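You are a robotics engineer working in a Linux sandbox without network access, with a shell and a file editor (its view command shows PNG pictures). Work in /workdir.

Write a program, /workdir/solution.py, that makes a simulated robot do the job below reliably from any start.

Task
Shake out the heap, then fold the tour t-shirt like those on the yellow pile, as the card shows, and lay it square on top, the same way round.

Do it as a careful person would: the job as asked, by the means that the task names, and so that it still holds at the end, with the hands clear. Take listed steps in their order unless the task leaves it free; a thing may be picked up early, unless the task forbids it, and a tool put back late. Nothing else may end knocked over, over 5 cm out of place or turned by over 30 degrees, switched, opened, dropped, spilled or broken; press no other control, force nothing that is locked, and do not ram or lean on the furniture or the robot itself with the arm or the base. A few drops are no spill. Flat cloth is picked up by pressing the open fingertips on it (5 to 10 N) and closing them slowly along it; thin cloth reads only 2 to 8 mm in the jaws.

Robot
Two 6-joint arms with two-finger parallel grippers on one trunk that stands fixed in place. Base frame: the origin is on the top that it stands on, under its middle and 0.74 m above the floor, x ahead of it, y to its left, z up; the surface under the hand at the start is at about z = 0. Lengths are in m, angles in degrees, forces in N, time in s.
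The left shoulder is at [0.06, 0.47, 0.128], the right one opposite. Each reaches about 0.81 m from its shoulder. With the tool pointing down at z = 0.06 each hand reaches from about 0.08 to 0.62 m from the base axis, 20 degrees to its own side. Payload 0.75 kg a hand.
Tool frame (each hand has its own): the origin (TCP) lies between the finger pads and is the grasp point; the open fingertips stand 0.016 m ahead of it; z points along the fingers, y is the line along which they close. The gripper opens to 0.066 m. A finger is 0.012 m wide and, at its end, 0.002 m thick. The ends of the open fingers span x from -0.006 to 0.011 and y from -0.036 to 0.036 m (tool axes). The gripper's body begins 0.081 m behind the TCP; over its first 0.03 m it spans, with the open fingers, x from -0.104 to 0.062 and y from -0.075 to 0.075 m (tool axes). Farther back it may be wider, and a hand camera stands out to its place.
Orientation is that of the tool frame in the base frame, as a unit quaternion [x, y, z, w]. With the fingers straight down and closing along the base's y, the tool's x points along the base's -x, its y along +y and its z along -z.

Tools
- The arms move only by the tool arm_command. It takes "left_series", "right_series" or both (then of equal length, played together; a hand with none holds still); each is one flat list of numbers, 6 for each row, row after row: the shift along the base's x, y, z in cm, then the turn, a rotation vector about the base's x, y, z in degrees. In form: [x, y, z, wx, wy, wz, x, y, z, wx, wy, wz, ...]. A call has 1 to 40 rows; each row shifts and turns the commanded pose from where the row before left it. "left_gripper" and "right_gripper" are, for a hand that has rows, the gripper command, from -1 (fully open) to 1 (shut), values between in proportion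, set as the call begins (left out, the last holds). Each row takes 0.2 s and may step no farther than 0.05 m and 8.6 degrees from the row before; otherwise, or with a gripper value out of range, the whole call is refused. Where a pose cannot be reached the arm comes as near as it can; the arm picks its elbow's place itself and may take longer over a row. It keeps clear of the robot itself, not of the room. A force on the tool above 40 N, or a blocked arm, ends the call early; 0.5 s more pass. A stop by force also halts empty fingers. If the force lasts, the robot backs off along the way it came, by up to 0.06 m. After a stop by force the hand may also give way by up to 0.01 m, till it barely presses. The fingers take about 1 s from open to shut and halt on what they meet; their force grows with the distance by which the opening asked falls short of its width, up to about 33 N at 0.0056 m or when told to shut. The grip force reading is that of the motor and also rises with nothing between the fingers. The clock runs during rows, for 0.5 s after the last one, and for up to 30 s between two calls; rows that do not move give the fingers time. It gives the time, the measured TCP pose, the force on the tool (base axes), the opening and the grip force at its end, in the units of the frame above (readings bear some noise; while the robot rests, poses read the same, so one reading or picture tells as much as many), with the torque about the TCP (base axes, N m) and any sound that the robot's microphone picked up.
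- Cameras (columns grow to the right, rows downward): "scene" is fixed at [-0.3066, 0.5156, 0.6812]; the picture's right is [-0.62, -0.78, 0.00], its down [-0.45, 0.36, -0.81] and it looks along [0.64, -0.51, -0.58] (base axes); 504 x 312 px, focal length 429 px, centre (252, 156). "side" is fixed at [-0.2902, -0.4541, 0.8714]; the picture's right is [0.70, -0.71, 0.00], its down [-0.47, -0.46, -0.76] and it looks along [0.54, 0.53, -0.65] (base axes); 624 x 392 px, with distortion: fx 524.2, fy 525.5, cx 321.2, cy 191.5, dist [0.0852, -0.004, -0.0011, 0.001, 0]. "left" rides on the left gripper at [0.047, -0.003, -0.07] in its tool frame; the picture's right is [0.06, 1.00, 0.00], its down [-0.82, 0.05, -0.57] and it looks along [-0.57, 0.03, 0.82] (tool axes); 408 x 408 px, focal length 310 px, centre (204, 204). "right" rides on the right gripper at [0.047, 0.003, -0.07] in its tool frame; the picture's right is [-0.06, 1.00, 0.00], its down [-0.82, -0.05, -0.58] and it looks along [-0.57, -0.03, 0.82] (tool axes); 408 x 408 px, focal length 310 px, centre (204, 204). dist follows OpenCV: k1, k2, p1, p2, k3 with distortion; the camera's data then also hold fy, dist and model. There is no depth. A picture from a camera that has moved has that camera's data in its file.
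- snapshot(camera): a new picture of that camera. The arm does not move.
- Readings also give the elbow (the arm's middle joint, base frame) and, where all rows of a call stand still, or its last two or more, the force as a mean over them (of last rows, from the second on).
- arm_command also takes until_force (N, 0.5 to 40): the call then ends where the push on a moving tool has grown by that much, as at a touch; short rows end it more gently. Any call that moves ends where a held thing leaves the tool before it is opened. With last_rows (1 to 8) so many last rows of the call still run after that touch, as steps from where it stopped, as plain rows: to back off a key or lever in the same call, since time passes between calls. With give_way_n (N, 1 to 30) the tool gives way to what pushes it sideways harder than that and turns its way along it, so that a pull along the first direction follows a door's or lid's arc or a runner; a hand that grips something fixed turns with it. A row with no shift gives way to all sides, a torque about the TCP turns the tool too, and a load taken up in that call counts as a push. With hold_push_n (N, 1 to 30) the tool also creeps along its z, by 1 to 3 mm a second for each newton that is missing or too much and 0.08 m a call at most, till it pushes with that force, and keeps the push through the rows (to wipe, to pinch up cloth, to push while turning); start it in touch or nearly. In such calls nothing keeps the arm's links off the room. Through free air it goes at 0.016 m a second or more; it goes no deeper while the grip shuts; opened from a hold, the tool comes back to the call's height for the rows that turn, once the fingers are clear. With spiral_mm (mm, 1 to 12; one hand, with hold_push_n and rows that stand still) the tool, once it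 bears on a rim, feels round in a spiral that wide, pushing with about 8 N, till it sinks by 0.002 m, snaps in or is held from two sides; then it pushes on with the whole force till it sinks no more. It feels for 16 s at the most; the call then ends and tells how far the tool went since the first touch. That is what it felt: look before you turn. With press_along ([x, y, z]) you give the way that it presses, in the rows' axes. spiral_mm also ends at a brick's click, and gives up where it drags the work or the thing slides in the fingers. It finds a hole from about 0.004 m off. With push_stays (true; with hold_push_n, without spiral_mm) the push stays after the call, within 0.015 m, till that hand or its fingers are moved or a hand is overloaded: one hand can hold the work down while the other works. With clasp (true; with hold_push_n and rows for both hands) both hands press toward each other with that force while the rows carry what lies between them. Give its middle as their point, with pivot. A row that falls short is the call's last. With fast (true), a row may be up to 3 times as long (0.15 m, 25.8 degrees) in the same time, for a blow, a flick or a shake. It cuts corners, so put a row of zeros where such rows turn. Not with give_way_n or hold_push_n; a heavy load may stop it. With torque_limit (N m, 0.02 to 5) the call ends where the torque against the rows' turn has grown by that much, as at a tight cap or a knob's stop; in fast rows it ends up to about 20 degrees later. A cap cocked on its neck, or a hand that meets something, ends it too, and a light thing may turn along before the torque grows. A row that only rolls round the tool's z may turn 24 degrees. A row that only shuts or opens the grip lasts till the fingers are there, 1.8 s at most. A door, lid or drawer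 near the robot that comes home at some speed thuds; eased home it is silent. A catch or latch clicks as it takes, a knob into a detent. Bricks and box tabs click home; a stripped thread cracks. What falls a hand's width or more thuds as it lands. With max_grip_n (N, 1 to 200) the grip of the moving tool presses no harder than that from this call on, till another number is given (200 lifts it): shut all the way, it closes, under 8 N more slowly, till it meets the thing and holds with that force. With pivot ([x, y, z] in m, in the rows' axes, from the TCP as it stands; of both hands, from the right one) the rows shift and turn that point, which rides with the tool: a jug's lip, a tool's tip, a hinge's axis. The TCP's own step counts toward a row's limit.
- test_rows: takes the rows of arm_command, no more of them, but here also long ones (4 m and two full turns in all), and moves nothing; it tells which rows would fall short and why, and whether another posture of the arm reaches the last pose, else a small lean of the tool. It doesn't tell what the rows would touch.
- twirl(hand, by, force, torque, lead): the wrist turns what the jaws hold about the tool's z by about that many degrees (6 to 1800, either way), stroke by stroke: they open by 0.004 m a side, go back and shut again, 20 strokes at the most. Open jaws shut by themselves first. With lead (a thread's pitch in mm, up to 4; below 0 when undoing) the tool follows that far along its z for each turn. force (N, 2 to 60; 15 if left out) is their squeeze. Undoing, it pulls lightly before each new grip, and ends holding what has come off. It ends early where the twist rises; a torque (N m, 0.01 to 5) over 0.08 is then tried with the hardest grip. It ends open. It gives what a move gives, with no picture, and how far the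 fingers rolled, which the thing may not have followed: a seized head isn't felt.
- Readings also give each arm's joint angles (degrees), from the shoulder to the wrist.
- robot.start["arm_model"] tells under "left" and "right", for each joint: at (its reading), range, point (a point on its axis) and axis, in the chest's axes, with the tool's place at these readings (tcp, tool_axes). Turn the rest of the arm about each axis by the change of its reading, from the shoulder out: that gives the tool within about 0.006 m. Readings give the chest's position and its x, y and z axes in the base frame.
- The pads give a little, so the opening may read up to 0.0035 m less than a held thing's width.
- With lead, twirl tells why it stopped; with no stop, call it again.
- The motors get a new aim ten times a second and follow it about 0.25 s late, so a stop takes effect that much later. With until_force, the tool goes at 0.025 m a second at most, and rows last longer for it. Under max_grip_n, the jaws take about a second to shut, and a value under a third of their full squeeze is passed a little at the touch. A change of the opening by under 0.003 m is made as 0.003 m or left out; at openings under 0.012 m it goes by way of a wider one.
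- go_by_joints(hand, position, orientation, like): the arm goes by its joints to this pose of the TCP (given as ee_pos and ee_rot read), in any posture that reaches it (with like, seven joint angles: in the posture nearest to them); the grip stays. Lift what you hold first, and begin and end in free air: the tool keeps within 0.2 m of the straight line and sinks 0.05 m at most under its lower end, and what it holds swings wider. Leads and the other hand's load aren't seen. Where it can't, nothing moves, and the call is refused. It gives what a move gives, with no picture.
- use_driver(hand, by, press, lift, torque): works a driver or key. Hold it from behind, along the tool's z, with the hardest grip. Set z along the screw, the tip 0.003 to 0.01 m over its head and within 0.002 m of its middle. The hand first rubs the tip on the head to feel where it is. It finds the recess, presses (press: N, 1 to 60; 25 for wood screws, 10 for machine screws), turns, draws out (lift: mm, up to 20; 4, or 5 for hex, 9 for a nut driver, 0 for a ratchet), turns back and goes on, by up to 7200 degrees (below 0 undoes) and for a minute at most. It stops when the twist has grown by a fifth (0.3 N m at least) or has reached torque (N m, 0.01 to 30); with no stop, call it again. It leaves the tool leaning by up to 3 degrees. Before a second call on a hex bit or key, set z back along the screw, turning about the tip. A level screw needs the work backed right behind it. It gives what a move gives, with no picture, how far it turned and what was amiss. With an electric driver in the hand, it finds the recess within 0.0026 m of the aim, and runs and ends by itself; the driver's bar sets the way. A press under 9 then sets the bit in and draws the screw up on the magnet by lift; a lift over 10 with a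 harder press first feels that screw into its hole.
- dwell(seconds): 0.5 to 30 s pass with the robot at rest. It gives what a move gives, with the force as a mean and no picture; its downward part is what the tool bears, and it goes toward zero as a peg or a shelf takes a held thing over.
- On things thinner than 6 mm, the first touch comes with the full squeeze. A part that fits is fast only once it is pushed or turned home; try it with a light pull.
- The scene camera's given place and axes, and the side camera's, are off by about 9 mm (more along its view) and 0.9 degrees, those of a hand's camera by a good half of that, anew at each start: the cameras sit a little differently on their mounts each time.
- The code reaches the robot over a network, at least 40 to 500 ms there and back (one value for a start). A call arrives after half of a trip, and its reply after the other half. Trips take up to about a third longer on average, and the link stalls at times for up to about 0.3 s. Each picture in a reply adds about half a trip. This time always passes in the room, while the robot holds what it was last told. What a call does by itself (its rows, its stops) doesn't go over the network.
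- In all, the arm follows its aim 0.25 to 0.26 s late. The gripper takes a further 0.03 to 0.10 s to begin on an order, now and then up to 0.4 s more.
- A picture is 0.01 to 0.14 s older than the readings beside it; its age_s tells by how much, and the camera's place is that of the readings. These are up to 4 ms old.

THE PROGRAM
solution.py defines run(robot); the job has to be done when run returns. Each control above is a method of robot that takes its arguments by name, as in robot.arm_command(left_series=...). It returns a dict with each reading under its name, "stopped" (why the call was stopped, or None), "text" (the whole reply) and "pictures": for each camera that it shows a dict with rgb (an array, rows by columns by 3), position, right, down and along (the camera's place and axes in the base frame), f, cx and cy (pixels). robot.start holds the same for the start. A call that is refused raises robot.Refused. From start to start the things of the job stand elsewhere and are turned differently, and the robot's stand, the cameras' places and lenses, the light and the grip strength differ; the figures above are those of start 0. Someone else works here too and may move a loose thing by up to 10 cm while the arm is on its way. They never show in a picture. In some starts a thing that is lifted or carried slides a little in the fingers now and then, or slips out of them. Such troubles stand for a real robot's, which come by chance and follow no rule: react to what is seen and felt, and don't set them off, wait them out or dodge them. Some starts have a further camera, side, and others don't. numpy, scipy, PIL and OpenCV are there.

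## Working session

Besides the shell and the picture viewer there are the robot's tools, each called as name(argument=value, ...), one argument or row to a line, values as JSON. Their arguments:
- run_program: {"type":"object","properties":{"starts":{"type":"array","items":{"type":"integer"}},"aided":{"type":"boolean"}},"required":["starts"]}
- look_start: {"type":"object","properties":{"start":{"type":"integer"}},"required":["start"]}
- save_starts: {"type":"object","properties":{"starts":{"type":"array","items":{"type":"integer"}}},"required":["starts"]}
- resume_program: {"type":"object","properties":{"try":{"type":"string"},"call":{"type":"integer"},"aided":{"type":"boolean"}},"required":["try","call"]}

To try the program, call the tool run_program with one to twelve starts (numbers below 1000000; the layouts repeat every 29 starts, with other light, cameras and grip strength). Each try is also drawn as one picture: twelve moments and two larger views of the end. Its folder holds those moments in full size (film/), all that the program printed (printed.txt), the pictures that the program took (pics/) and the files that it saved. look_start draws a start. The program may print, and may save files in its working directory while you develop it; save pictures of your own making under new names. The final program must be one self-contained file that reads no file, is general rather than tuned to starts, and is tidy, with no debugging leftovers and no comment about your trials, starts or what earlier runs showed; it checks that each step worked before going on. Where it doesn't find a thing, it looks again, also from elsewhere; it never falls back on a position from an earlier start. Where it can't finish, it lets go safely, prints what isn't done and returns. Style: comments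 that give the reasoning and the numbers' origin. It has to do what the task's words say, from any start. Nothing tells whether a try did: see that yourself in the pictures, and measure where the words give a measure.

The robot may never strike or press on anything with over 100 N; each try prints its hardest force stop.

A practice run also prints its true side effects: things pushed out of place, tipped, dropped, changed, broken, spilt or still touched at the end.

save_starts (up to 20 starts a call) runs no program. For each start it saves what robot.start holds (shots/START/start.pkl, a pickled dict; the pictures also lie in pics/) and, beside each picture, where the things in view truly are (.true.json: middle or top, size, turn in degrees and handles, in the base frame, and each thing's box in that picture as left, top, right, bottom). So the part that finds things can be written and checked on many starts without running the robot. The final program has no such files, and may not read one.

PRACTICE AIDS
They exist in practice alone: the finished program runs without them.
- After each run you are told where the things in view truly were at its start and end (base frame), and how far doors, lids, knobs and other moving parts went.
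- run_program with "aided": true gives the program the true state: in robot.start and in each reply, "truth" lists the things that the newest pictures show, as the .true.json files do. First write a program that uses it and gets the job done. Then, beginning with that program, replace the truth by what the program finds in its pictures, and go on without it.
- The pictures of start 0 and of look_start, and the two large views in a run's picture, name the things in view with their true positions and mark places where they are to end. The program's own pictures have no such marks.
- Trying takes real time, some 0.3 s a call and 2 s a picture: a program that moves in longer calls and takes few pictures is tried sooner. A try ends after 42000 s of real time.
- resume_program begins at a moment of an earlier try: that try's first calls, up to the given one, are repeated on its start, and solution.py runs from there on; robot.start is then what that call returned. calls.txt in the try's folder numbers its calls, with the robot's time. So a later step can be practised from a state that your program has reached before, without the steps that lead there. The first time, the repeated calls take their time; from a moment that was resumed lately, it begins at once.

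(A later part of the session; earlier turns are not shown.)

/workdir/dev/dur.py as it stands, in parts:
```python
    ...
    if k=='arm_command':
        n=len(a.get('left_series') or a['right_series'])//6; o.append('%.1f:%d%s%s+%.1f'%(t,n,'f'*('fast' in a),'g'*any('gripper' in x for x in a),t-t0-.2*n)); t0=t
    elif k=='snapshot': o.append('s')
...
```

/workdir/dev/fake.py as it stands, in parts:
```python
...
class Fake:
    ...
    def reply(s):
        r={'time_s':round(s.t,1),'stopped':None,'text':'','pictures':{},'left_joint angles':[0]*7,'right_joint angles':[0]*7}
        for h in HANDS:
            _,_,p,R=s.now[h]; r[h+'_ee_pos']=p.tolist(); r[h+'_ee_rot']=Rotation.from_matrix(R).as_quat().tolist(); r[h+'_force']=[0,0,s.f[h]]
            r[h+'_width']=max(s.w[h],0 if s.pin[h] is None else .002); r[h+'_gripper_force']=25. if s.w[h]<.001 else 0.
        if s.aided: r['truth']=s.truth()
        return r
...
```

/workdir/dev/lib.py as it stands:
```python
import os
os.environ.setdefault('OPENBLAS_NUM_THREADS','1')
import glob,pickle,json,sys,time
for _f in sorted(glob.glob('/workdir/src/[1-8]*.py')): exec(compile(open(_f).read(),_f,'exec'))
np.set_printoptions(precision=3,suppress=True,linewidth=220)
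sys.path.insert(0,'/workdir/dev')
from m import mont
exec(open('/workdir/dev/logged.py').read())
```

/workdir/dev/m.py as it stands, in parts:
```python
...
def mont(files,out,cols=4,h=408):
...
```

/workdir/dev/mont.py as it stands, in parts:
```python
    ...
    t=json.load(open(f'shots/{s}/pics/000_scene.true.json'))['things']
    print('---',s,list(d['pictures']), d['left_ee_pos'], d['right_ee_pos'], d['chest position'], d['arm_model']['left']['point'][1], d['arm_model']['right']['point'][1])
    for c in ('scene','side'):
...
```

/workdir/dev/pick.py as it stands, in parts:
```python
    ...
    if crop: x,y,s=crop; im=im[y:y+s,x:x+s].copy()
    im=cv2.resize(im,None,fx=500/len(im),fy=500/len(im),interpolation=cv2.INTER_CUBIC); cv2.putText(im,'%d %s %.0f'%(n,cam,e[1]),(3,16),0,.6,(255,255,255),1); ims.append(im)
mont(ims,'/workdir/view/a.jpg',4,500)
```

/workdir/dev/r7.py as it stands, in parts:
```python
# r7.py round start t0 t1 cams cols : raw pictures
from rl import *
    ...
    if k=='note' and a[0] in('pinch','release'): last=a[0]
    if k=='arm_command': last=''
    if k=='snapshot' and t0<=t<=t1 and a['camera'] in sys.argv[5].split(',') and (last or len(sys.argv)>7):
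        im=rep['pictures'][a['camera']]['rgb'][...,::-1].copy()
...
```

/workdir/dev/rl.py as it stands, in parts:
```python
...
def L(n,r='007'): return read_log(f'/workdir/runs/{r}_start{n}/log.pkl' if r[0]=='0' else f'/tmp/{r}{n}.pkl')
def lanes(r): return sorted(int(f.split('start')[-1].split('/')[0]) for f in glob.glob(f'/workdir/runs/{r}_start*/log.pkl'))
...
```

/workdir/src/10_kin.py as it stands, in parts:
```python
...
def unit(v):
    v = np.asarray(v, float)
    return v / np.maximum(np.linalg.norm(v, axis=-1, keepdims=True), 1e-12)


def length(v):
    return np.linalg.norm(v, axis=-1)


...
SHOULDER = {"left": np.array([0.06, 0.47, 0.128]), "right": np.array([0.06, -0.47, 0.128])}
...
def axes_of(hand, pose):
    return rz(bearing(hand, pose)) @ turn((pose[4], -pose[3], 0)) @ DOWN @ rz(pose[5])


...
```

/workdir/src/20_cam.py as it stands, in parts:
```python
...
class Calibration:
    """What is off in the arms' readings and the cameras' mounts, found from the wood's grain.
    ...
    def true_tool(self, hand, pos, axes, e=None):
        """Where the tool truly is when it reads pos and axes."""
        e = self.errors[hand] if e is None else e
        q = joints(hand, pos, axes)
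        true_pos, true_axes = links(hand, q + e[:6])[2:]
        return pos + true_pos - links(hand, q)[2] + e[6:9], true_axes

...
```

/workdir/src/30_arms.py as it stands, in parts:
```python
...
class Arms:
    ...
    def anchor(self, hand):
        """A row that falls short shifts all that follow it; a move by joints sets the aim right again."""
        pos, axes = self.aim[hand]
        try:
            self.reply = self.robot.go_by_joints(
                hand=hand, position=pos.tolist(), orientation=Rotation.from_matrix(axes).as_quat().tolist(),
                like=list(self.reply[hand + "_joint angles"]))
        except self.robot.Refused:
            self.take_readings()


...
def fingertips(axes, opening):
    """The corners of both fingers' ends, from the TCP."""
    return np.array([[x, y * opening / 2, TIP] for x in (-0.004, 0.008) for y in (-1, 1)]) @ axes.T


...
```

View /workdir/view/b.jpg

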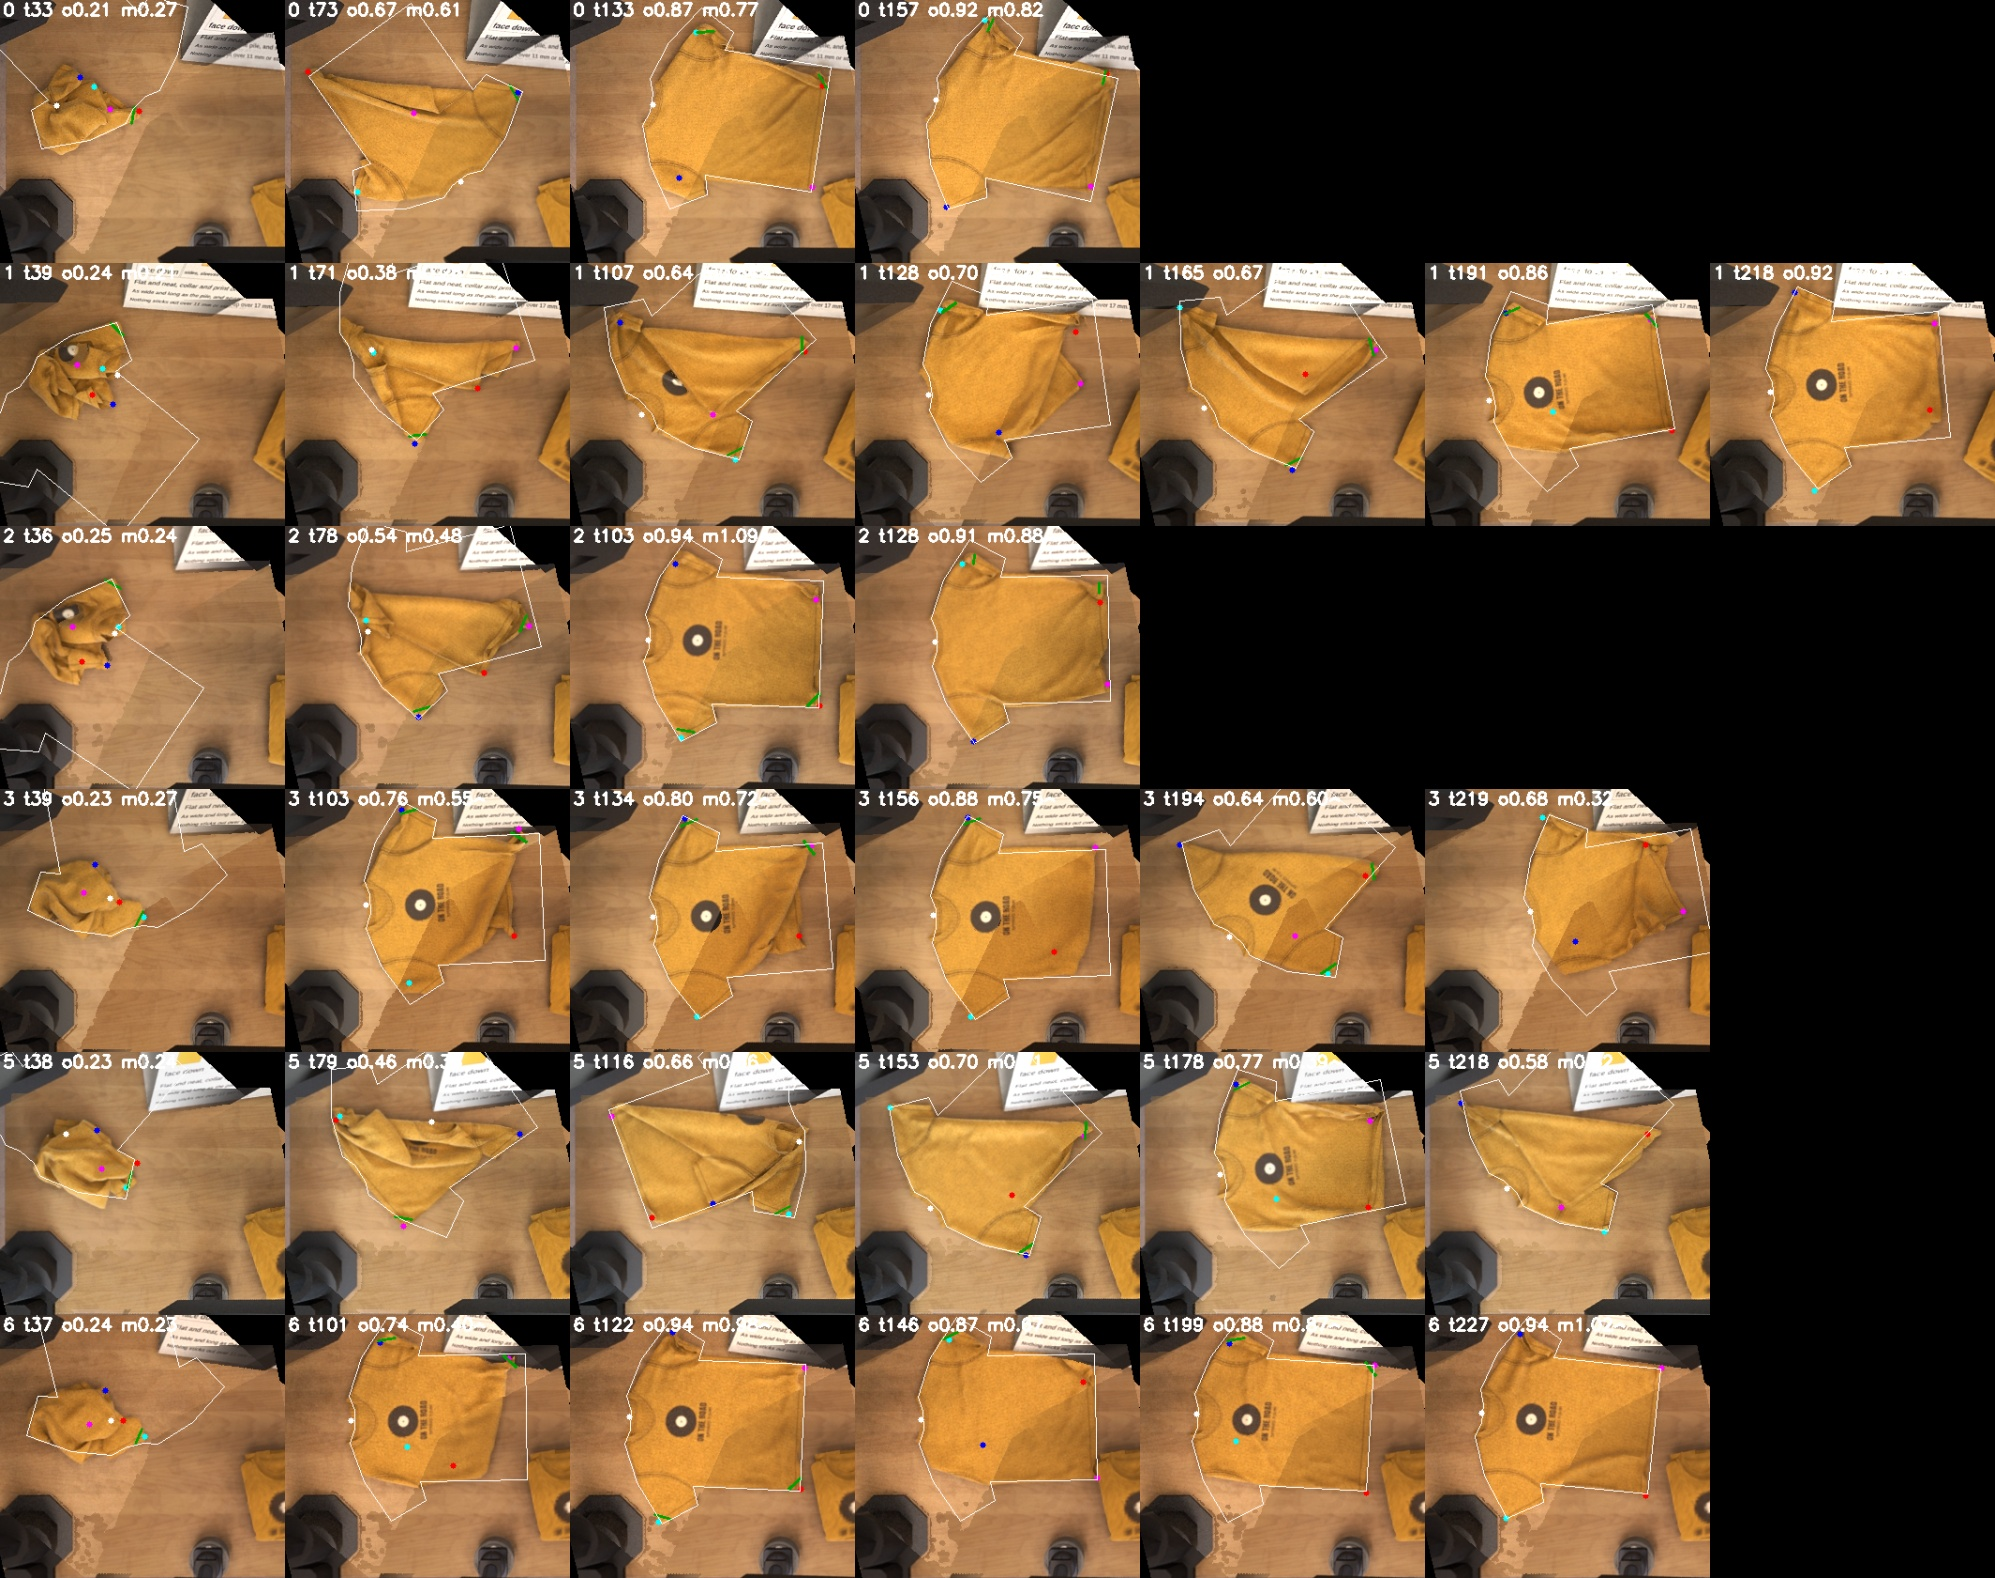

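View /workdir/view/a.jpg

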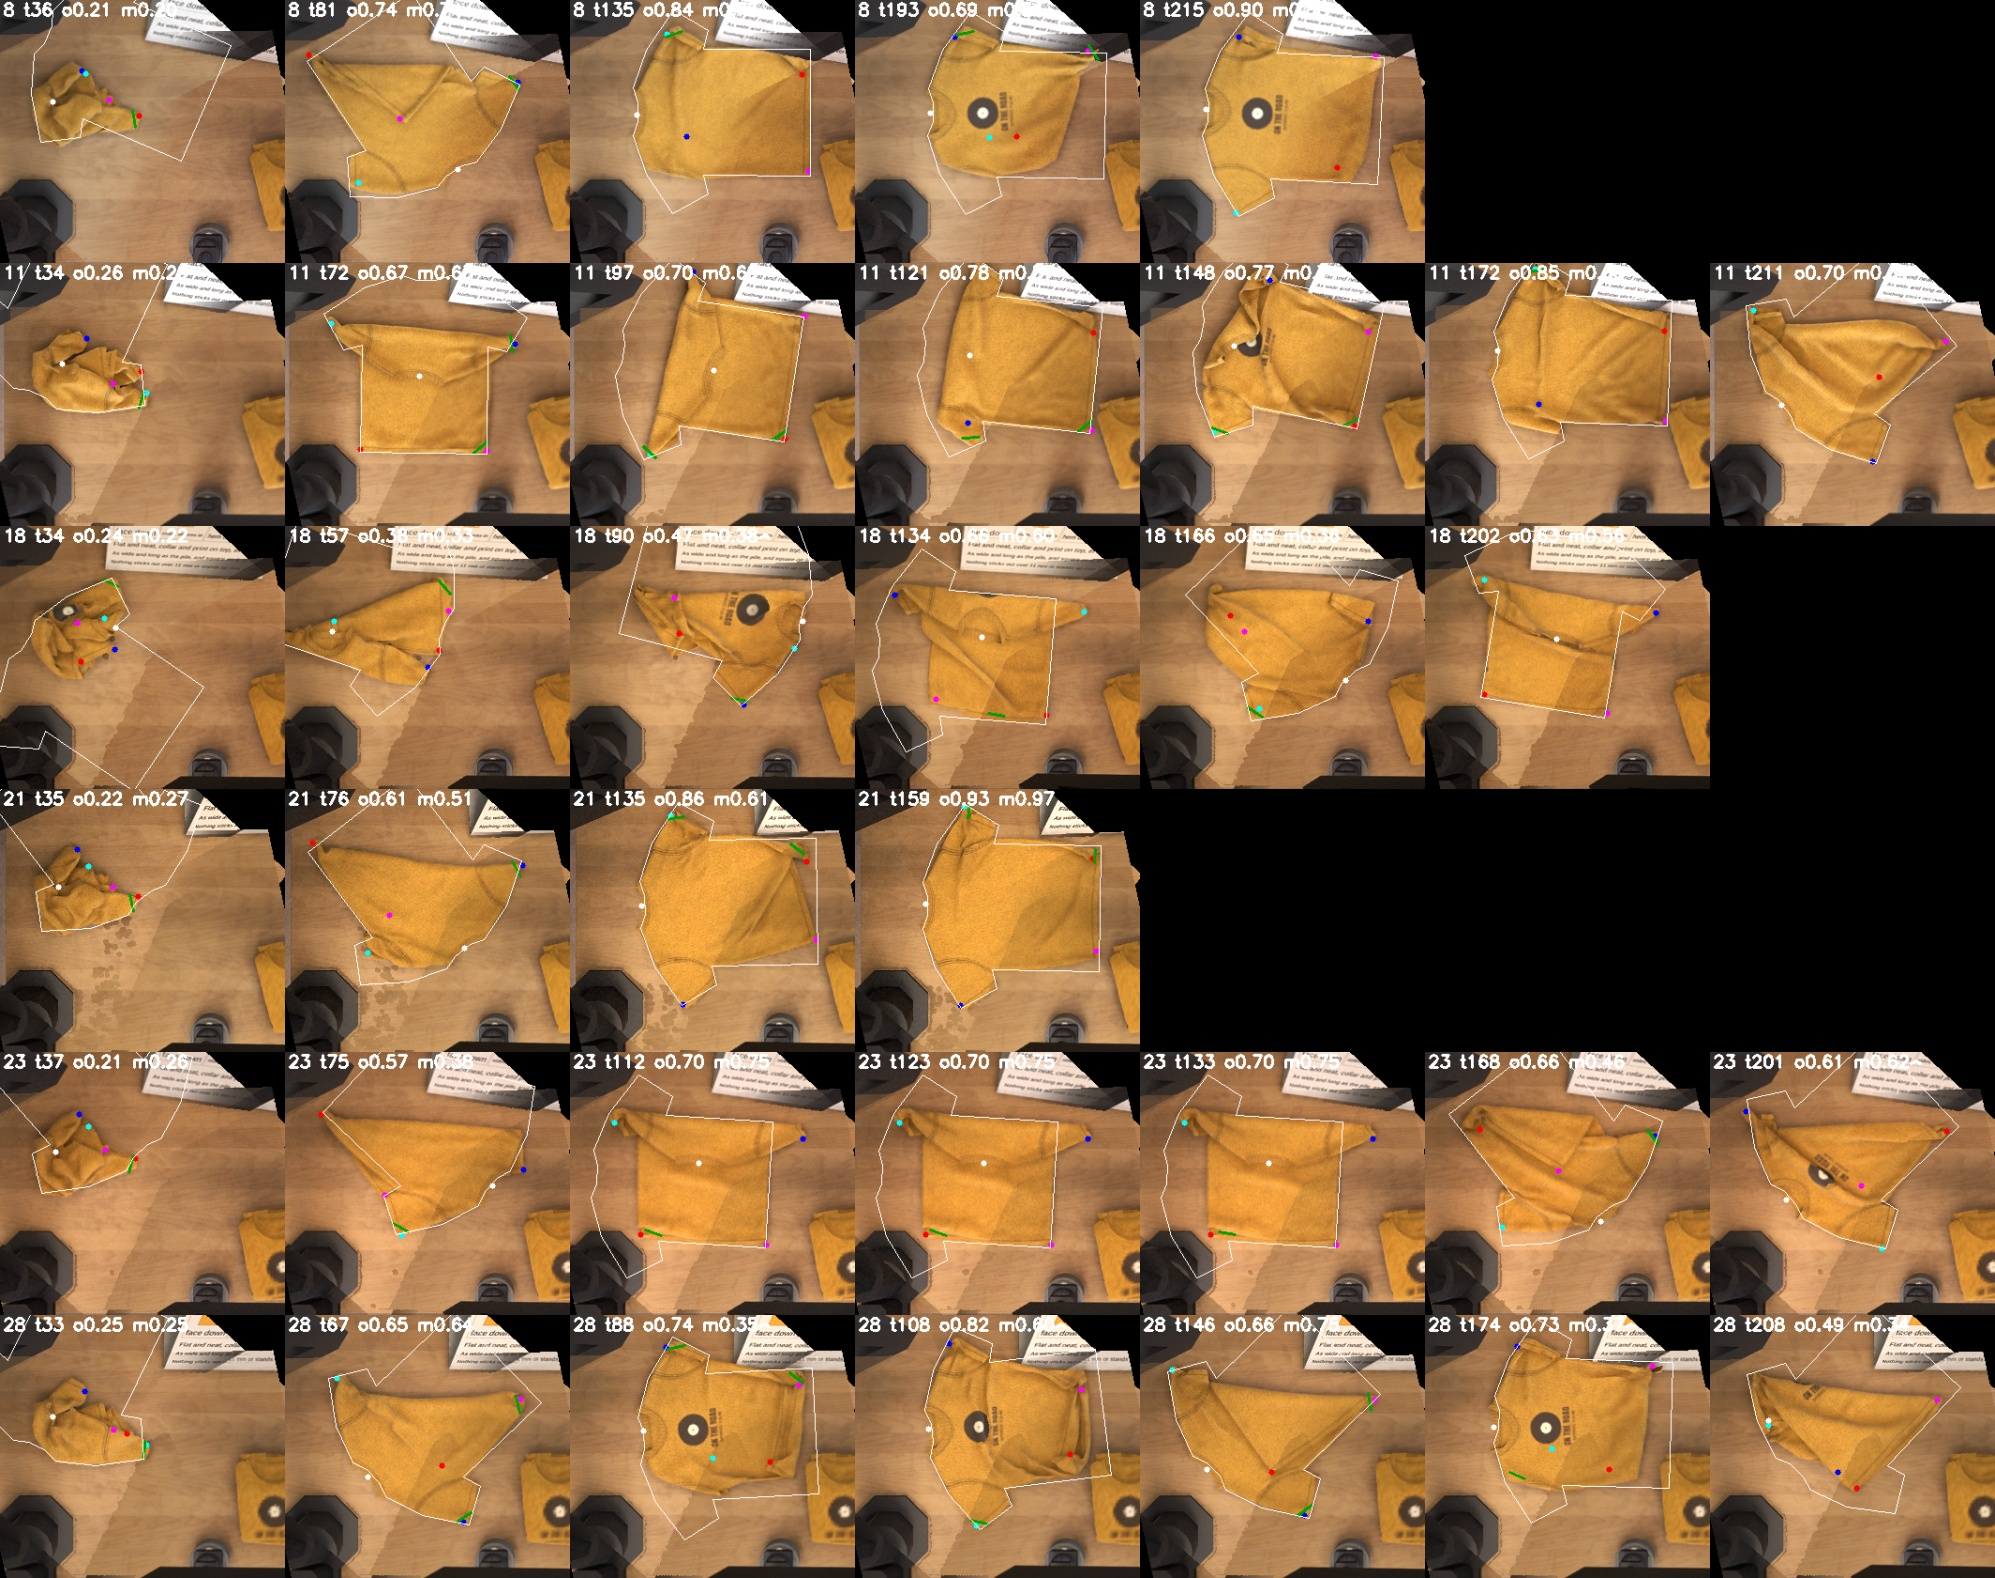

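```bash
cd /workdir/dev; cat ex.py o2.py lay.py f1.py m.py
```

```text
"""Experiment helpers on the stand-in."""
from fake import *
from cloth import quick
import traceback,multiprocessing as mp
Calibration.fit=lambda s,P:(0,0)
def flatness(c):
    """rms and max miss of the sheet from its best rigid flat place; face (+1 print up)"""
    x=c.x.astype(float); best=None
    for up in (1,-1):
        u=c.uv*[up,1]; w=np.ones(c.N)
        for _ in range(8):
            mu,mx=np.average(u,0,w),np.average(x[:,:2],0,w); H=((u-mu)*w[:,None]).T@(x[:,:2]-mx); a=np.degrees(np.arctan2(H[0,1]-H[1,0],H[0,0]+H[1,1]))
            L=Lie(mx-rz(a)[:2,:2]@mu,a+90); d=length(L.place(u)-x[:,:2]); w=1/(1+(d/.01)**2)
        if best is None or w.sum()>best[0]: best=(w.sum(),(d>.015).mean(),d.max(),up,L)
    return best[1:]
def shot(F,txt,size=230):
    im=quick(F.c,centre=(.27,.15,0),sc=size*1.35,size=size); cv2.putText(im,txt,(2,12),0,.42,(255,255,255),1); return im
def fastjob(F,cls=None):
    """A job with the table known without a survey."""
    J=(cls or Job)(F); J.eyes.wood={k:np.log((122*F.cast[k][1]+6)/(80*F.cast[k][2]+6)) for k in F.cast}
    p=Pile.__new__(Pile); p.lie=Lie(F.pile[0],F.pile[1]+90); p.width,p.length,p.height=.205,.23,.04; p.label=at(p.lie.place((0,-.032)),.04)
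    T=Top.__new__(Top); T.yellow=np.zeros(MAP_SHAPE,bool); x,y=GRID[...,0],GRID[...,1]; q=(GRID-F.card[0])@rz(F.card[1])[:2,:2]
    T.seen=(x>-.08)&(x<.72)&(y<.55)&(length(GRID)>.047)&(length(GRID-[.06,.47])>.1)&~((abs(q[...,0])<.21)&(q[...,1]>-.0965))
    J.table=Table(p,T); J.arms.room=J.table.room; return J
def pool(fn,args,cols,size=230,out='a'):
    def show(r): mont([i for o in r for i in o],'/workdir/view/%s.jpg'%out,cols,size)
    with mp.Pool(2,maxtasksperchild=4) as p: r=p.map(fn,args,1)
    show(r); return r
import copy
def freeze(F,J):
    c=F.c; memo={id(c):c,id(F.st):F.st,id(F.woodtex):F.woodtex,id(J.table):J.table,id(J.arms.room):J.arms.room,id(F.start):F.start}
    return copy.deepcopy((F,J),memo),c.x.copy(),c.V.np.copy(),c.BOX.np.copy(),c.PR.np.copy()
def thaw(S):
    (F,J),x,v,b,p=S; (F,J),*_=freeze(F,J); F.c.x[:]=x; F.c.V.np[:]=v; F.c.BOX.np[:]=b; F.c.PR.np[:]=p; F.c.nb=0; return F,J
def params(F,rng):
    F.c.PR.np[:5]=9.81*rng.uniform(.012,.018)**3,rng.uniform(.35,.7),rng.uniform(.35,.8),np.exp(rng.uniform(np.log(.4),np.log(5))),rng.uniform(.015,.06)
OUT={'H':-45,'S':13}
def key(lie,kind,side,inset):
    uv=(HEM if kind=='H' else SLEEVE)-toward(OUT[kind])*inset; d=toward(OUT[kind])*[side,1]
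    return lie.place(uv*[side,1]),heading(lie.axes@d)
def es(fn,x0,sig,gens,pop,reps,tag):
    """fn((x,seed)) -> cost"""
    rng=np.random.default_rng(1); x=np.array(x0,float); s=np.array(sig,float); s0=s.copy()
    with mp.Pool(2) as p:
        for g in range(gens):
            Z=rng.normal(size=(pop//2,len(x))); Z=np.vstack([Z,-Z,0*Z[:1]]); X=x+Z*s
            C=np.reshape(p.map(fn,[(y,g*reps+r) for y in X for r in range(reps)],reps),(len(X),reps)).mean(1); k=np.argsort(C)[:pop//3]; w=np.log(len(k)+.5)-np.log(np.arange(1,len(k)+1)); w/=w.sum()
            x=x+(w@Z[k])*s; s=np.maximum(s*np.sqrt(.8+.2*(w@Z[k]**2)),.25*s0)
            print(g,'mean %.3f med %.3f best %.3f'%(C[-1],np.median(C),C.min()),x.round(3).tolist(),flush=True)
from ex import *
import lib
S={}; C=None; LAY=[0,1,2,3,8,11,21,28,4,5,6,18]; N=36
def hang(k):
    global C
    if k not in S:
        rng=np.random.default_rng(k); C=C or Cloth(); C.NC.np[1]=0; F=Fake(LAY[k%12],flat=((.27,-.05),90,1),cloth=C); F.check=lambda:0; F.aided=False; J=fastjob(F); L=J.table.layout; C.flat(L.origin,L.way,1); C.run(20); params(F,rng); H=J.hands; frm=(-1)**(k//2)
        K={'right':'H','left':'S'}; g={h:key(L,K[h],frm,.018) for h in HANDS}; e={h:key(L,K[h],1,.018)[0] for h in HANDS}
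        H.pinch({h:Spot(g[h][0]+rng.normal(size=2)*.004,g[h][1]+90+rng.normal()*12,.045,45) for h in HANDS}); l=e['left']-e['right']; J.span=length(l); J.last=(*(e['right']+l/2),heading(l))
        Spreader(J).hang(J.span,.439); S[k]=freeze(F,J)
    return thaw(S[k])
def setp(x):
    x1,y1,th1,z1,k2,z2,T2,k3,z3,T3,T4,tilt,extra,zend,lean,back=x
    W=np.array([[0,z1],[k2,z2],[k3,z3],[1,np.clip(zend,.012,.1)]]); W[:,1]=np.clip(W[:,1],.012,.56)/.439; T=np.r_[0,np.cumsum(np.maximum([T2,T3,T4],.2))]
    lib.LAYING=np.array([[np.interp(t,T,c) for c in W.T] for t in np.arange(0,T[-1]+.19,.2)]+[[1,.028]]); lib.LAY_FIRST=(x1,y1,th1); lib.LAY_TILT=tilt; lib.LAY_LEAN=np.clip(lean,0,40); lib.LAY_BACK=max(int(round(back)),2)
    r=np.array([x1,y1])-.185*toward(th1); return np.clip(extra,-.03,.006),max(.11-length(r),0)*3+max(.06-r[0],0)*3
def cost(F,J):
    c=F.c; fr,mx,up,L=flatness(c); x=c.x.astype(float); u=c.uv*[up,1]; d=length(L.place(u)-x[:,:2]); held=np.minimum(length(u-HEM),length(u-SLEEVE))<.05
    w=np.where(held,0,np.where(abs(u[:,0])>.19,.4,np.where(u[:,1]>.4,2,1))); n=normals(x,c.T)[:,2]*up; under=((n<0)&(x[c.T,2].mean(1)<.006)&~held[c.T[:,0]]).mean()
    return np.sqrt(np.average(np.minimum(d,.06),weights=w)/.06)+.25*np.minimum(length(J.table.layout.place(u)-x[:,:2]),.1).mean()/.1+np.sqrt(under)
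def fn(a):
    F,J=hang(a[1]%N); ex,pen=setp(a[0]); Spreader(J).lay(J.span+ex,.439,lib.LAY_FIRST,J.last); fn.FJ=F,J; return cost(F,J)+pen
X0=[.05,.13,102,.505,-.03,.33,.42,.54,.12,.84,.56,.05,-.004,.048,10,4]
SIG=[.02,.025,6,.03,.08,.04,.12,.1,.04,.15,.15,.03,.006,.015,10,.6]
if __name__=='__main__':
  if sys.argv[1]=='es': es(fn,eval(sys.argv[2]),SIG,int(sys.argv[3]),18,4,'')
  else:
    XS=eval(sys.argv[1])
    def one(k):
        o=[]
        for x in XS:
            c=fn((x,k)); F,J=fn.FJ; J.hands.let_go(); o+=[shot(F,'%d %.2f'%(k,c))]
        return o
    with mp.Pool(2) as p: r=p.map(one,range(12))
    mont([r[k][i] for i in range(len(XS)) for k in range(12)],'/workdir/view/a.jpg',12,150)
from fake import things
from rl import *
half=np.array([(0,0),(.168,0),(.168,.285),(.218,.272),(.271,.365),(.165,.437),(.063,.472),(0,.46)]); O=np.vstack([half,half[::-1]*[-1,1]])
O=np.vstack([np.linspace(a,b,8) for a,b in zip(O,O[1:])])-[0,.25]
def boxd(P,c,yaw,h): q=abs((P-c)@rz(yaw)[:2,:2])-h; return length(np.maximum(q,0))+np.minimum(q.max(-1),0)
for n in range(29):
    th={}
    for f in sorted(glob.glob(f'/workdir/shots/{n}/pics/*.true.json')):
        for t in json.load(open(f))['things']:
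            if not(t['name'].startswith('folded') and t['centre'][2]<.02): th[t['name']]=t
    for f in glob.glob(f'/workdir/runs/007_start{n}/log.pkl'):
        for e in read_log(f):
            if e[0]!='note':
                for t in e[4].get('truth') or []:
                    if t['name']=='folding card': th[t['name']]=t
    if 'folding card' not in th or n==22: continue
    k,p=th['folding card'],th['folded tour t-shirt']; C=np.stack(np.meshgrid(np.arange(.1,.5,.005),np.arange(.05,.35,.005)),-1).reshape(-1,1,2); o=[]
    for phi in (0,20,40,50,60,70,80,90,100,120,180,220,240,270,300,330):
        P=C+O@rz(phi-90)[:2,:2].T
        d=np.minimum.reduce([boxd(P,k['centre'][:2],k['yaw'],[.21,.0965]),boxd(P,p['centre'][:2],p['yaw'],[.105,.12]),length(P)-.047,length(P-[.06,.47])-.10,.55-P[...,1],P[...,0]+.08]).min(1)
        o.append('%4.0f'%(d.max()*1e3))
    R=rz(k['yaw'])[:2,:2]; cs=np.array(k['centre'][:2])+np.array([[-.21,-.0965],[.21,-.0965]])@R.T
    print('%2d'%n,*o,cs.round(2).ravel(),np.round(p['centre'][:2],2),p['yaw']+90)
from ex import *
import lib
def one(a):
    n,V=a if isinstance(a,tuple) else (a,{}); old={k:getattr(lib,k) for k in V}; vars(lib).update(V)
    F=Fake(n%29,n//29,aided=False,flat=((.27,-.05),90,1)); J=fastjob(F); L=J.table.layout; F.c.flat(L.origin,L.way,-1); F.c.run(20); params(F,np.random.default_rng(n)); D=Folder(J); ims=[]; t0=time.time()
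    def rec(t): ims.append(cv2.resize(quick(F.c,centre=(*F.c.x[:,:2].mean(0),0),sc=420,size=240),(240,240))); cv2.putText(ims[-1],'%d %s'%(n,t),(2,12),0,.42,(255,255,255),1)
    try:
        sp=Spread(J.look()); lie,patch=sp.lie,sp.patch
        for side in(1,-1):
            D.fold_side(lie,patch,side); patch=J.look(); lie=(SHIRT if side>0 else D.strip).refined(lie,patch); uv=lie.local(patch.points); rec('hem %.0f top %.0f'%tuple(1e3*(side*uv[abs(uv[:,1]-v)<.02,0]).max() for v in(.03,.42)))
        g=D.fold_hem(lie,patch); patch=J.look(); lie,size=D.bundle_in(patch,g); x=lie.local(F.c.x[:,:2]); rec('len %.0f off %.0f hem %.0f'%(size*1e3,g.local(lie.origin)[1]*1e3,1e3*x[F.c.uv[:,1]<.001,1].mean()))
        D.stack(lie,size); rec('held'); J.hands.let_go(); F.idle(.5); x=J.table.pile.lie.local(F.c.x[:,:2])*1e3; rec('u %.0f %.0f v %.0f %.0f z %.0f'%(x[:,0].min(),x[:,0].max(),x[:,1].min(),x[:,1].max(),F.c.x[:,2].max()*1e3))
    except Exception as x: print(n,traceback.format_exc().split('\n')[-4:]); rec('err')
    print(n,'t %.0f wall %.0f'%(F.t,time.time()-t0),F.warn,F.grabs[-4:],flush=True); vars(lib).update(old); return (ims+[ims[0]*0]*5)[:5]
if __name__=='__main__': pool(one,eval(sys.argv[1]),10,190)
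import sys,cv2,numpy as np,glob,os
def mont(files,out,cols=4,h=408):
    ims=[]
    for f in files:
        im=cv2.imread(f) if isinstance(f,str) else f
        im=cv2.resize(im,(int(im.shape[1]*h/im.shape[0]),h),interpolation=cv2.INTER_CUBIC if h>im.shape[0] else cv2.INTER_AREA)
        if isinstance(f,str): cv2.putText(im,os.path.basename(f)[:-4],(3,14),0,0.5,(0,255,0),1)
        ims.append(im)
    rows=[np.hstack(ims[i:i+cols]) for i in range(0,len(ims),cols)]
    W=max(r.shape[1] for r in rows)
    cv2.imwrite(out,np.vstack([np.pad(r,((0,0),(0,W-r.shape[1]),(0,0))) for r in rows]))
if __name__=='__main__':
    mont(sys.argv[4:],sys.argv[1],int(sys.argv[2]),int(sys.argv[3]))
```

```bash
cd /workdir/dev; python3 - <<'E'
from rl import *
for n,t0,t1 in ((23,112,119),(6,122,132)):
  G=L(n,'009')
  for k,t,w,a,r in G:
    if t0<=t<=t1:
        if k=='note' and a[0] in('spots','pinch'): print(a,r)
        if k in('arm_command','go_by_joints'): print(k,t,r['text'][:330].replace('\n',' | '),r['left_ee_pos'],r['left_joint angles'],r['right_joint angles'])
import re,collections
D=collections.defaultdict(list)
for n in lanes('009'):
    tp=0
    for k,t,w,a,r in L(n,'009'):
        if k=='arm_command':
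            rows=np.reshape(a.get('left_series',a.get('right_series')),(-1,6))
            if len(rows)==1 and not rows.any(): D[n].append('%.1f'%(t-tp))
        if k!='note': tp=t
for n in D: print(n,*D[n])
E
```

```text
arm_command 112.4 time_s: 112.4 | left_ee_pos: [0.3682, 0.3142, 0.4871] | left_ee_rot: [0.881, -0.355, 0.295, 0.101] | left_force: [-3.4, 0.8, -6.5] | left_moment: [0.05, -0.07, 0.01] | left_width: 0.0657 | left_gripper_force: 0.0 | left_joint angles: [19.7, -7.0, 0.0, 51.2, 12.6, 100.9, 162.0] | left_elbow: [0.081, 0.4619, 0.4332] | right_ee_pos: [0.1842, -0.0357 [0.3682, 0.3142, 0.4871] [19.7, -7.0, 0.0, 51.2, 12.6, 100.9, 162.0] [60.3, 3.9, 0.0, 51.1, 32.7, 83.9, 141.1]
('spots',) {'spots': {'left': {'xy': array([0.16, 0.34]), 'closing': np.float64(248.25801910449871), 'opening': 0.045, 'slack': 90, 'unroll': 0.0}}, 'z': 0.0}
arm_command 116.7 time_s: 116.7 | left_ee_pos: [0.1599, 0.3417, 0.0424] | left_ee_rot: [0.168, 0.986, 0.001, 0.0] | left_force: [0.2, -0.9, 1.6] | left_moment: [0.03, 0.08, 0.08] | left_width: 0.0447 | left_gripper_force: 0.1 | left_joint angles: [52.2, -25.5, 0.0, 152.9, -0.1, 52.7, 32.9] | left_elbow: [0.014, 0.5299, 0.424] | left hand out of reach, approached a [0.1599, 0.3417, 0.0424] [52.2, -25.5, 0.0, 152.9, -0.1, 52.7, 32.9] [32.5, -16.4, 0.0, 93.1, 1.8, 104.6, 88.7]
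arm_command 118.4 time_s: 118.4 | left_ee_pos: [0.1595, 0.3422, 0.0408] | left_ee_rot: [0.17, 0.985, 0.003, -0.002] | left_force: [-0.2, -0.2, 0.7] | left_mean force: [-0.19, -0.29, 1.41] | left_moment: [0.03, 0.01, 0.04] | left_width: 0.0 | left_gripper_force: 19.3 | left_joint angles: [52.3, -25.1, 0.0, 153.0, -0.1, 52.5, 32.6] | left_elbow: [0.0151, 0.528, 0.42 [0.1595, 0.3422, 0.0408] [52.3, -25.1, 0.0, 153.0, -0.1, 52.5, 32.6] [32.5, -16.5, 0.0, 93.1, 1.8, 104.6, 88.7]
('pinch',) {'w': {'left': 0.0}, 'pose': {'left': array([  0.162,   0.338,   0.042,   0.567,   0.271, -31.001]), 'right': array([ 0.28, -0.33,  0.3 ,  0.  ,  0.  , 90.  ])}}
arm_command 122.5 time_s: 122.5 | left_ee_pos: [0.3799, 0.3068, 0.4802] | left_ee_rot: [0.875, -0.371, 0.299, 0.088] | left_force: [-0.8, 0.6, -4.1] | left_moment: [0.05, -0.08, 0.03] | left_width: 0.066 | left_gripper_force: 0.1 | left_joint angles: [21.1, -5.8, 0.0, 51.9, 10.8, 98.7, 160.3] | left_elbow: [0.0871, 0.4599, 0.4329] | right_ee_pos: [0.1888, -0.0437, [0.3799, 0.3068, 0.4802] [21.1, -5.8, 0.0, 51.9, 10.8, 98.7, 160.3] [59.8, 3.0, 0.0, 51.3, 31.1, 84.6, 143.4]
('spots',) {'spots': {'left': {'xy': array([0.103, 0.313]), 'closing': np.float64(253.57288209745286), 'opening': 0.045, 'slack': 45, 'unroll': np.float64(-87.03984303080719)}, 'right': {'xy': array([ 0.193, -0.039]), 'closing': np.float64(-44.85862895922358), 'opening': 0.045, 'slack': 45, 'unroll': np.float64(-2.6217676080658663)}}, 'z': 0.0}
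arm_command 127.4 time_s: 127.4 | left_ee_pos: [0.1067, 0.309, 0.0245] | left_ee_rot: [0.157, 0.987, 0.006, -0.041] | left_force: [-1.3, -1.2, 2.0] | left_moment: [0.06, 0.0, 0.04] | left_width: 0.0451 | left_gripper_force: 0.1 | left_joint angles: [69.4, -18.6, 0.0, 152.4, 5.0, 49.2, 47.9] | left_elbow: [0.046, 0.5071, 0.4309] | left hand out of reach, approached [0.1067, 0.309, 0.0245] [69.4, -18.6, 0.0, 152.4, 5.0, 49.2, 47.9] [72.1, 26.8, 0.0, 93.4, 0.2, 60.2, 28.5]
go_by_joints 128.3 time_s: 128.3 | left_ee_pos: [0.1064, 0.3096, 0.0174] | left_ee_rot: [0.159, 0.986, 0.005, -0.045] | left_force: [-2.9, 6.0, 28.7] | left_moment: [0.24, 0.05, 0.02] | left_width: 0.0451 | left_gripper_force: 0.0 | left_joint angles: [68.9, -17.0, 0.0, 153.0, 5.7, 47.3, 46.6] | left_elbow: [0.049, 0.4991, 0.432] | right_ee_pos: [0.1969, -0.0447, 0 [0.1064, 0.3096, 0.0174] [68.9, -17.0, 0.0, 153.0, 5.7, 47.3, 46.6] [72.1, 26.8, 0.0, 93.4, 0.2, 60.1, 28.5]
arm_command 130.7 time_s: 130.7 | left_ee_pos: [0.1078, 0.3066, 0.0175] | left_ee_rot: [0.155, 0.987, -0.002, -0.043] | left_force: [-0.7, 4.1, 25.9] | left_mean force: [-1.34, 3.44, 28.11] | left_moment: [-0.04, 0.01, -0.01] | left_width: 0.0036 | left_gripper_force: 27.7 | left_joint angles: [68.6, -17.0, 0.0, 153.0, 6.0, 46.5, 46.4] | left_elbow: [0.049, 0.4991 [0.1078, 0.3066, 0.0175] [68.6, -17.0, 0.0, 153.0, 6.0, 46.5, 46.4] [72.3, 26.8, 0.0, 93.4, 0.1, 59.5, 28.5]
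('pinch',) {'w': {'left': 0.0036, 'right': 0.0036}, 'pose': {'left': array([  0.107,   0.312,   0.013,  -3.26 ,  -5.037, -57.093]), 'right': array([ 0.194, -0.038,  0.013,  0.   ,  0.   , 27.619])}}
0 2.7 2.0 5.6 5.6 2.0 5.6 5.6 5.6 5.5 1.4 5.6
1 2.4 1.9 1.5 2.4 4.2 2.0 2.1 5.7 5.7 5.7
2 2.8 5.7 2.3 2.0 5.7 2.0 5.9 5.7 1.3 5.6
3 2.8 5.9 5.7 5.7 5.7 1.5 1.5 1.9 5.8
5 2.8 1.9 5.7 5.8 2.1 5.8 2.3 5.8 5.7 5.7
6 2.8 3.4 5.7 2.6 2.3 2.4 1.9 1.5 2.3 1.9
8 2.2 5.6 5.8 5.7 1.5 2.0 1.9 5.7 5.6 1.9
11 2.2 5.6 5.7 5.7 5.6 5.7 5.6 1.9 5.7
18 2.1 5.6 2.3 2.3 5.6 5.6 2.0 1.4 5.6 1.8
21 2.3 2.3 5.6 1.5 5.6 5.7 5.6 2.1 5.7 1.2 5.7
23 2.3 1.9 5.7 5.7 2.3 2.5 1.5 2.3 1.5
28 2.2 1.8 5.6 2.2 1.7 5.7 5.6 5.6 5.6 1.8
```

```bash
cd /workdir/dev; cat > q3.py <<'E'
from rl import *
r_=sys.argv[1]; o=[]
for n in lanes(r_):
    G=L(n,r_); C=Calibration(['left','right']); prev=[]
    for k,t,w,a,r in G:
        if k=='note' and a[0]=='cal': C.errors=r['errors']
        if k=='arm_command': prev.append(r)
        if k=='note' and a[0]=='spots': z=r['z']; sp=r['spots']
        if k=='note' and a[0]=='pinch' and z==0:
            for h in r['w']:
                if r['w'][h]>.02: continue
                e=prev[-2]; p,A=C.true_tool(h,np.array(e[h+'_ee_pos']),Rotation.from_quat(e[h+'_ee_rot']).as_matrix()); goal=r['pose'][h]; ga=axes_of(h,goal)
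                tips=p+fingertips(A,e[h+'_width']); d=(tips.mean(0)-goal[:3]-fingertips(ga,0).mean(0))[:2]; rad=unit((goal[:3]-SHOULDER[h])[:2])
                o.append((length((goal[:3]-SHOULDER[h])[:2]),h=='left',e[h+'_force'][2],prev[-1][h+'_force'][2],tips[:2,2].min()*1e3,tips[2:,2].min()*1e3,d@rad*1e3,(rad[0]*d[1]-rad[1]*d[0])*1e3,length(goal[3:5]),r['w'][h]*1e3))
o=np.array(sorted(o)); print('r left F0 F1 zA zB drad dtan lean w')
for c in np.array_split(o,9): print(c.mean(0).round(2),c.std(0).round(1)[2:8])
print(o[o[:,2]<1].round(2))
E
python3 q3.py 009
```

```text
r left F0 F1 zA zB drad dtan lean w
[ 0.21  1.    7.54 10.15  7.34  7.43  0.39  0.16  1.17  3.92] [5.5 7.  9.2 9.2 1.4 0.8]
[ 0.33  1.    9.72  9.34  2.36  2.21 -0.69  1.06  0.    4.3 ] [5.  3.4 0.6 0.6 1.7 2. ]
[ 0.39  0.69  9.33  8.91  2.84  2.68 -0.15 -0.28  0.    4.28] [2.9 2.4 0.9 0.9 1.5 2.5]
[ 0.48  0.56  9.78  9.06  3.36  2.76  0.89 -0.23  2.63  4.51] [2.2 1.8 1.4 1.1 1.4 1.9]
[ 0.53  0.62 10.66  9.8   3.82  3.36  0.32  0.    1.5   4.66] [2.5 2.1 1.3 1.2 1.6 2. ]
[ 0.56  0.31 11.09  9.46  2.92  2.76  0.46  0.74  0.    4.04] [1.8 1.5 1.3 1.3 1.5 2.1]
[ 0.59  0.25  8.91  7.74  4.09  2.95 -0.77  0.72  9.75  4.63] [1.8 1.6 2.4 3.1 1.9 3.4]
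[ 0.62  0.31  9.92  8.32  5.8   3.2  -0.63 -0.75 21.    4.25] [2.7 2.2 2.7 2.  2.5 2.6]
[ 0.66  0.06  7.62  7.36  9.06  3.32  0.24 -2.98 32.62  3.52] [2.3 1.5 2.2 2.4 1.6 2.8]
[]
```

```bash
cd /workdir/dev; python3 - <<'E'
from rl import *
ims=[]
for n in (21,2,0):
    G=L(n,'009'); P=[(t,a['camera'],r['pictures'][a['camera']]['rgb']) for k,t,w,a,r in G if k=='snapshot']; i=len(P)
    sel=[p for p in P[-6:] if p[1]=='side']+[p for p in P[-4:] if p[1] in('right','scene')]
    for t,c,im in sel:
        im=im[...,::-1].copy()
        if c=='side': im=im[170:370,250:450].copy()
        if c=='scene': im=im[90:250,320:480].copy()
        if c=='right': im=im[10:290,64:344].copy()
        im=cv2.resize(im,(400,400),interpolation=cv2.INTER_CUBIC); cv2.putText(im,'%d %s %.0f'%(n,c,t),(4,20),0,.6,(255,255,255),2); ims.append(im)
mont(ims,'/workdir/view/a.jpg',5,400)
E
```

```text
(no output)
```

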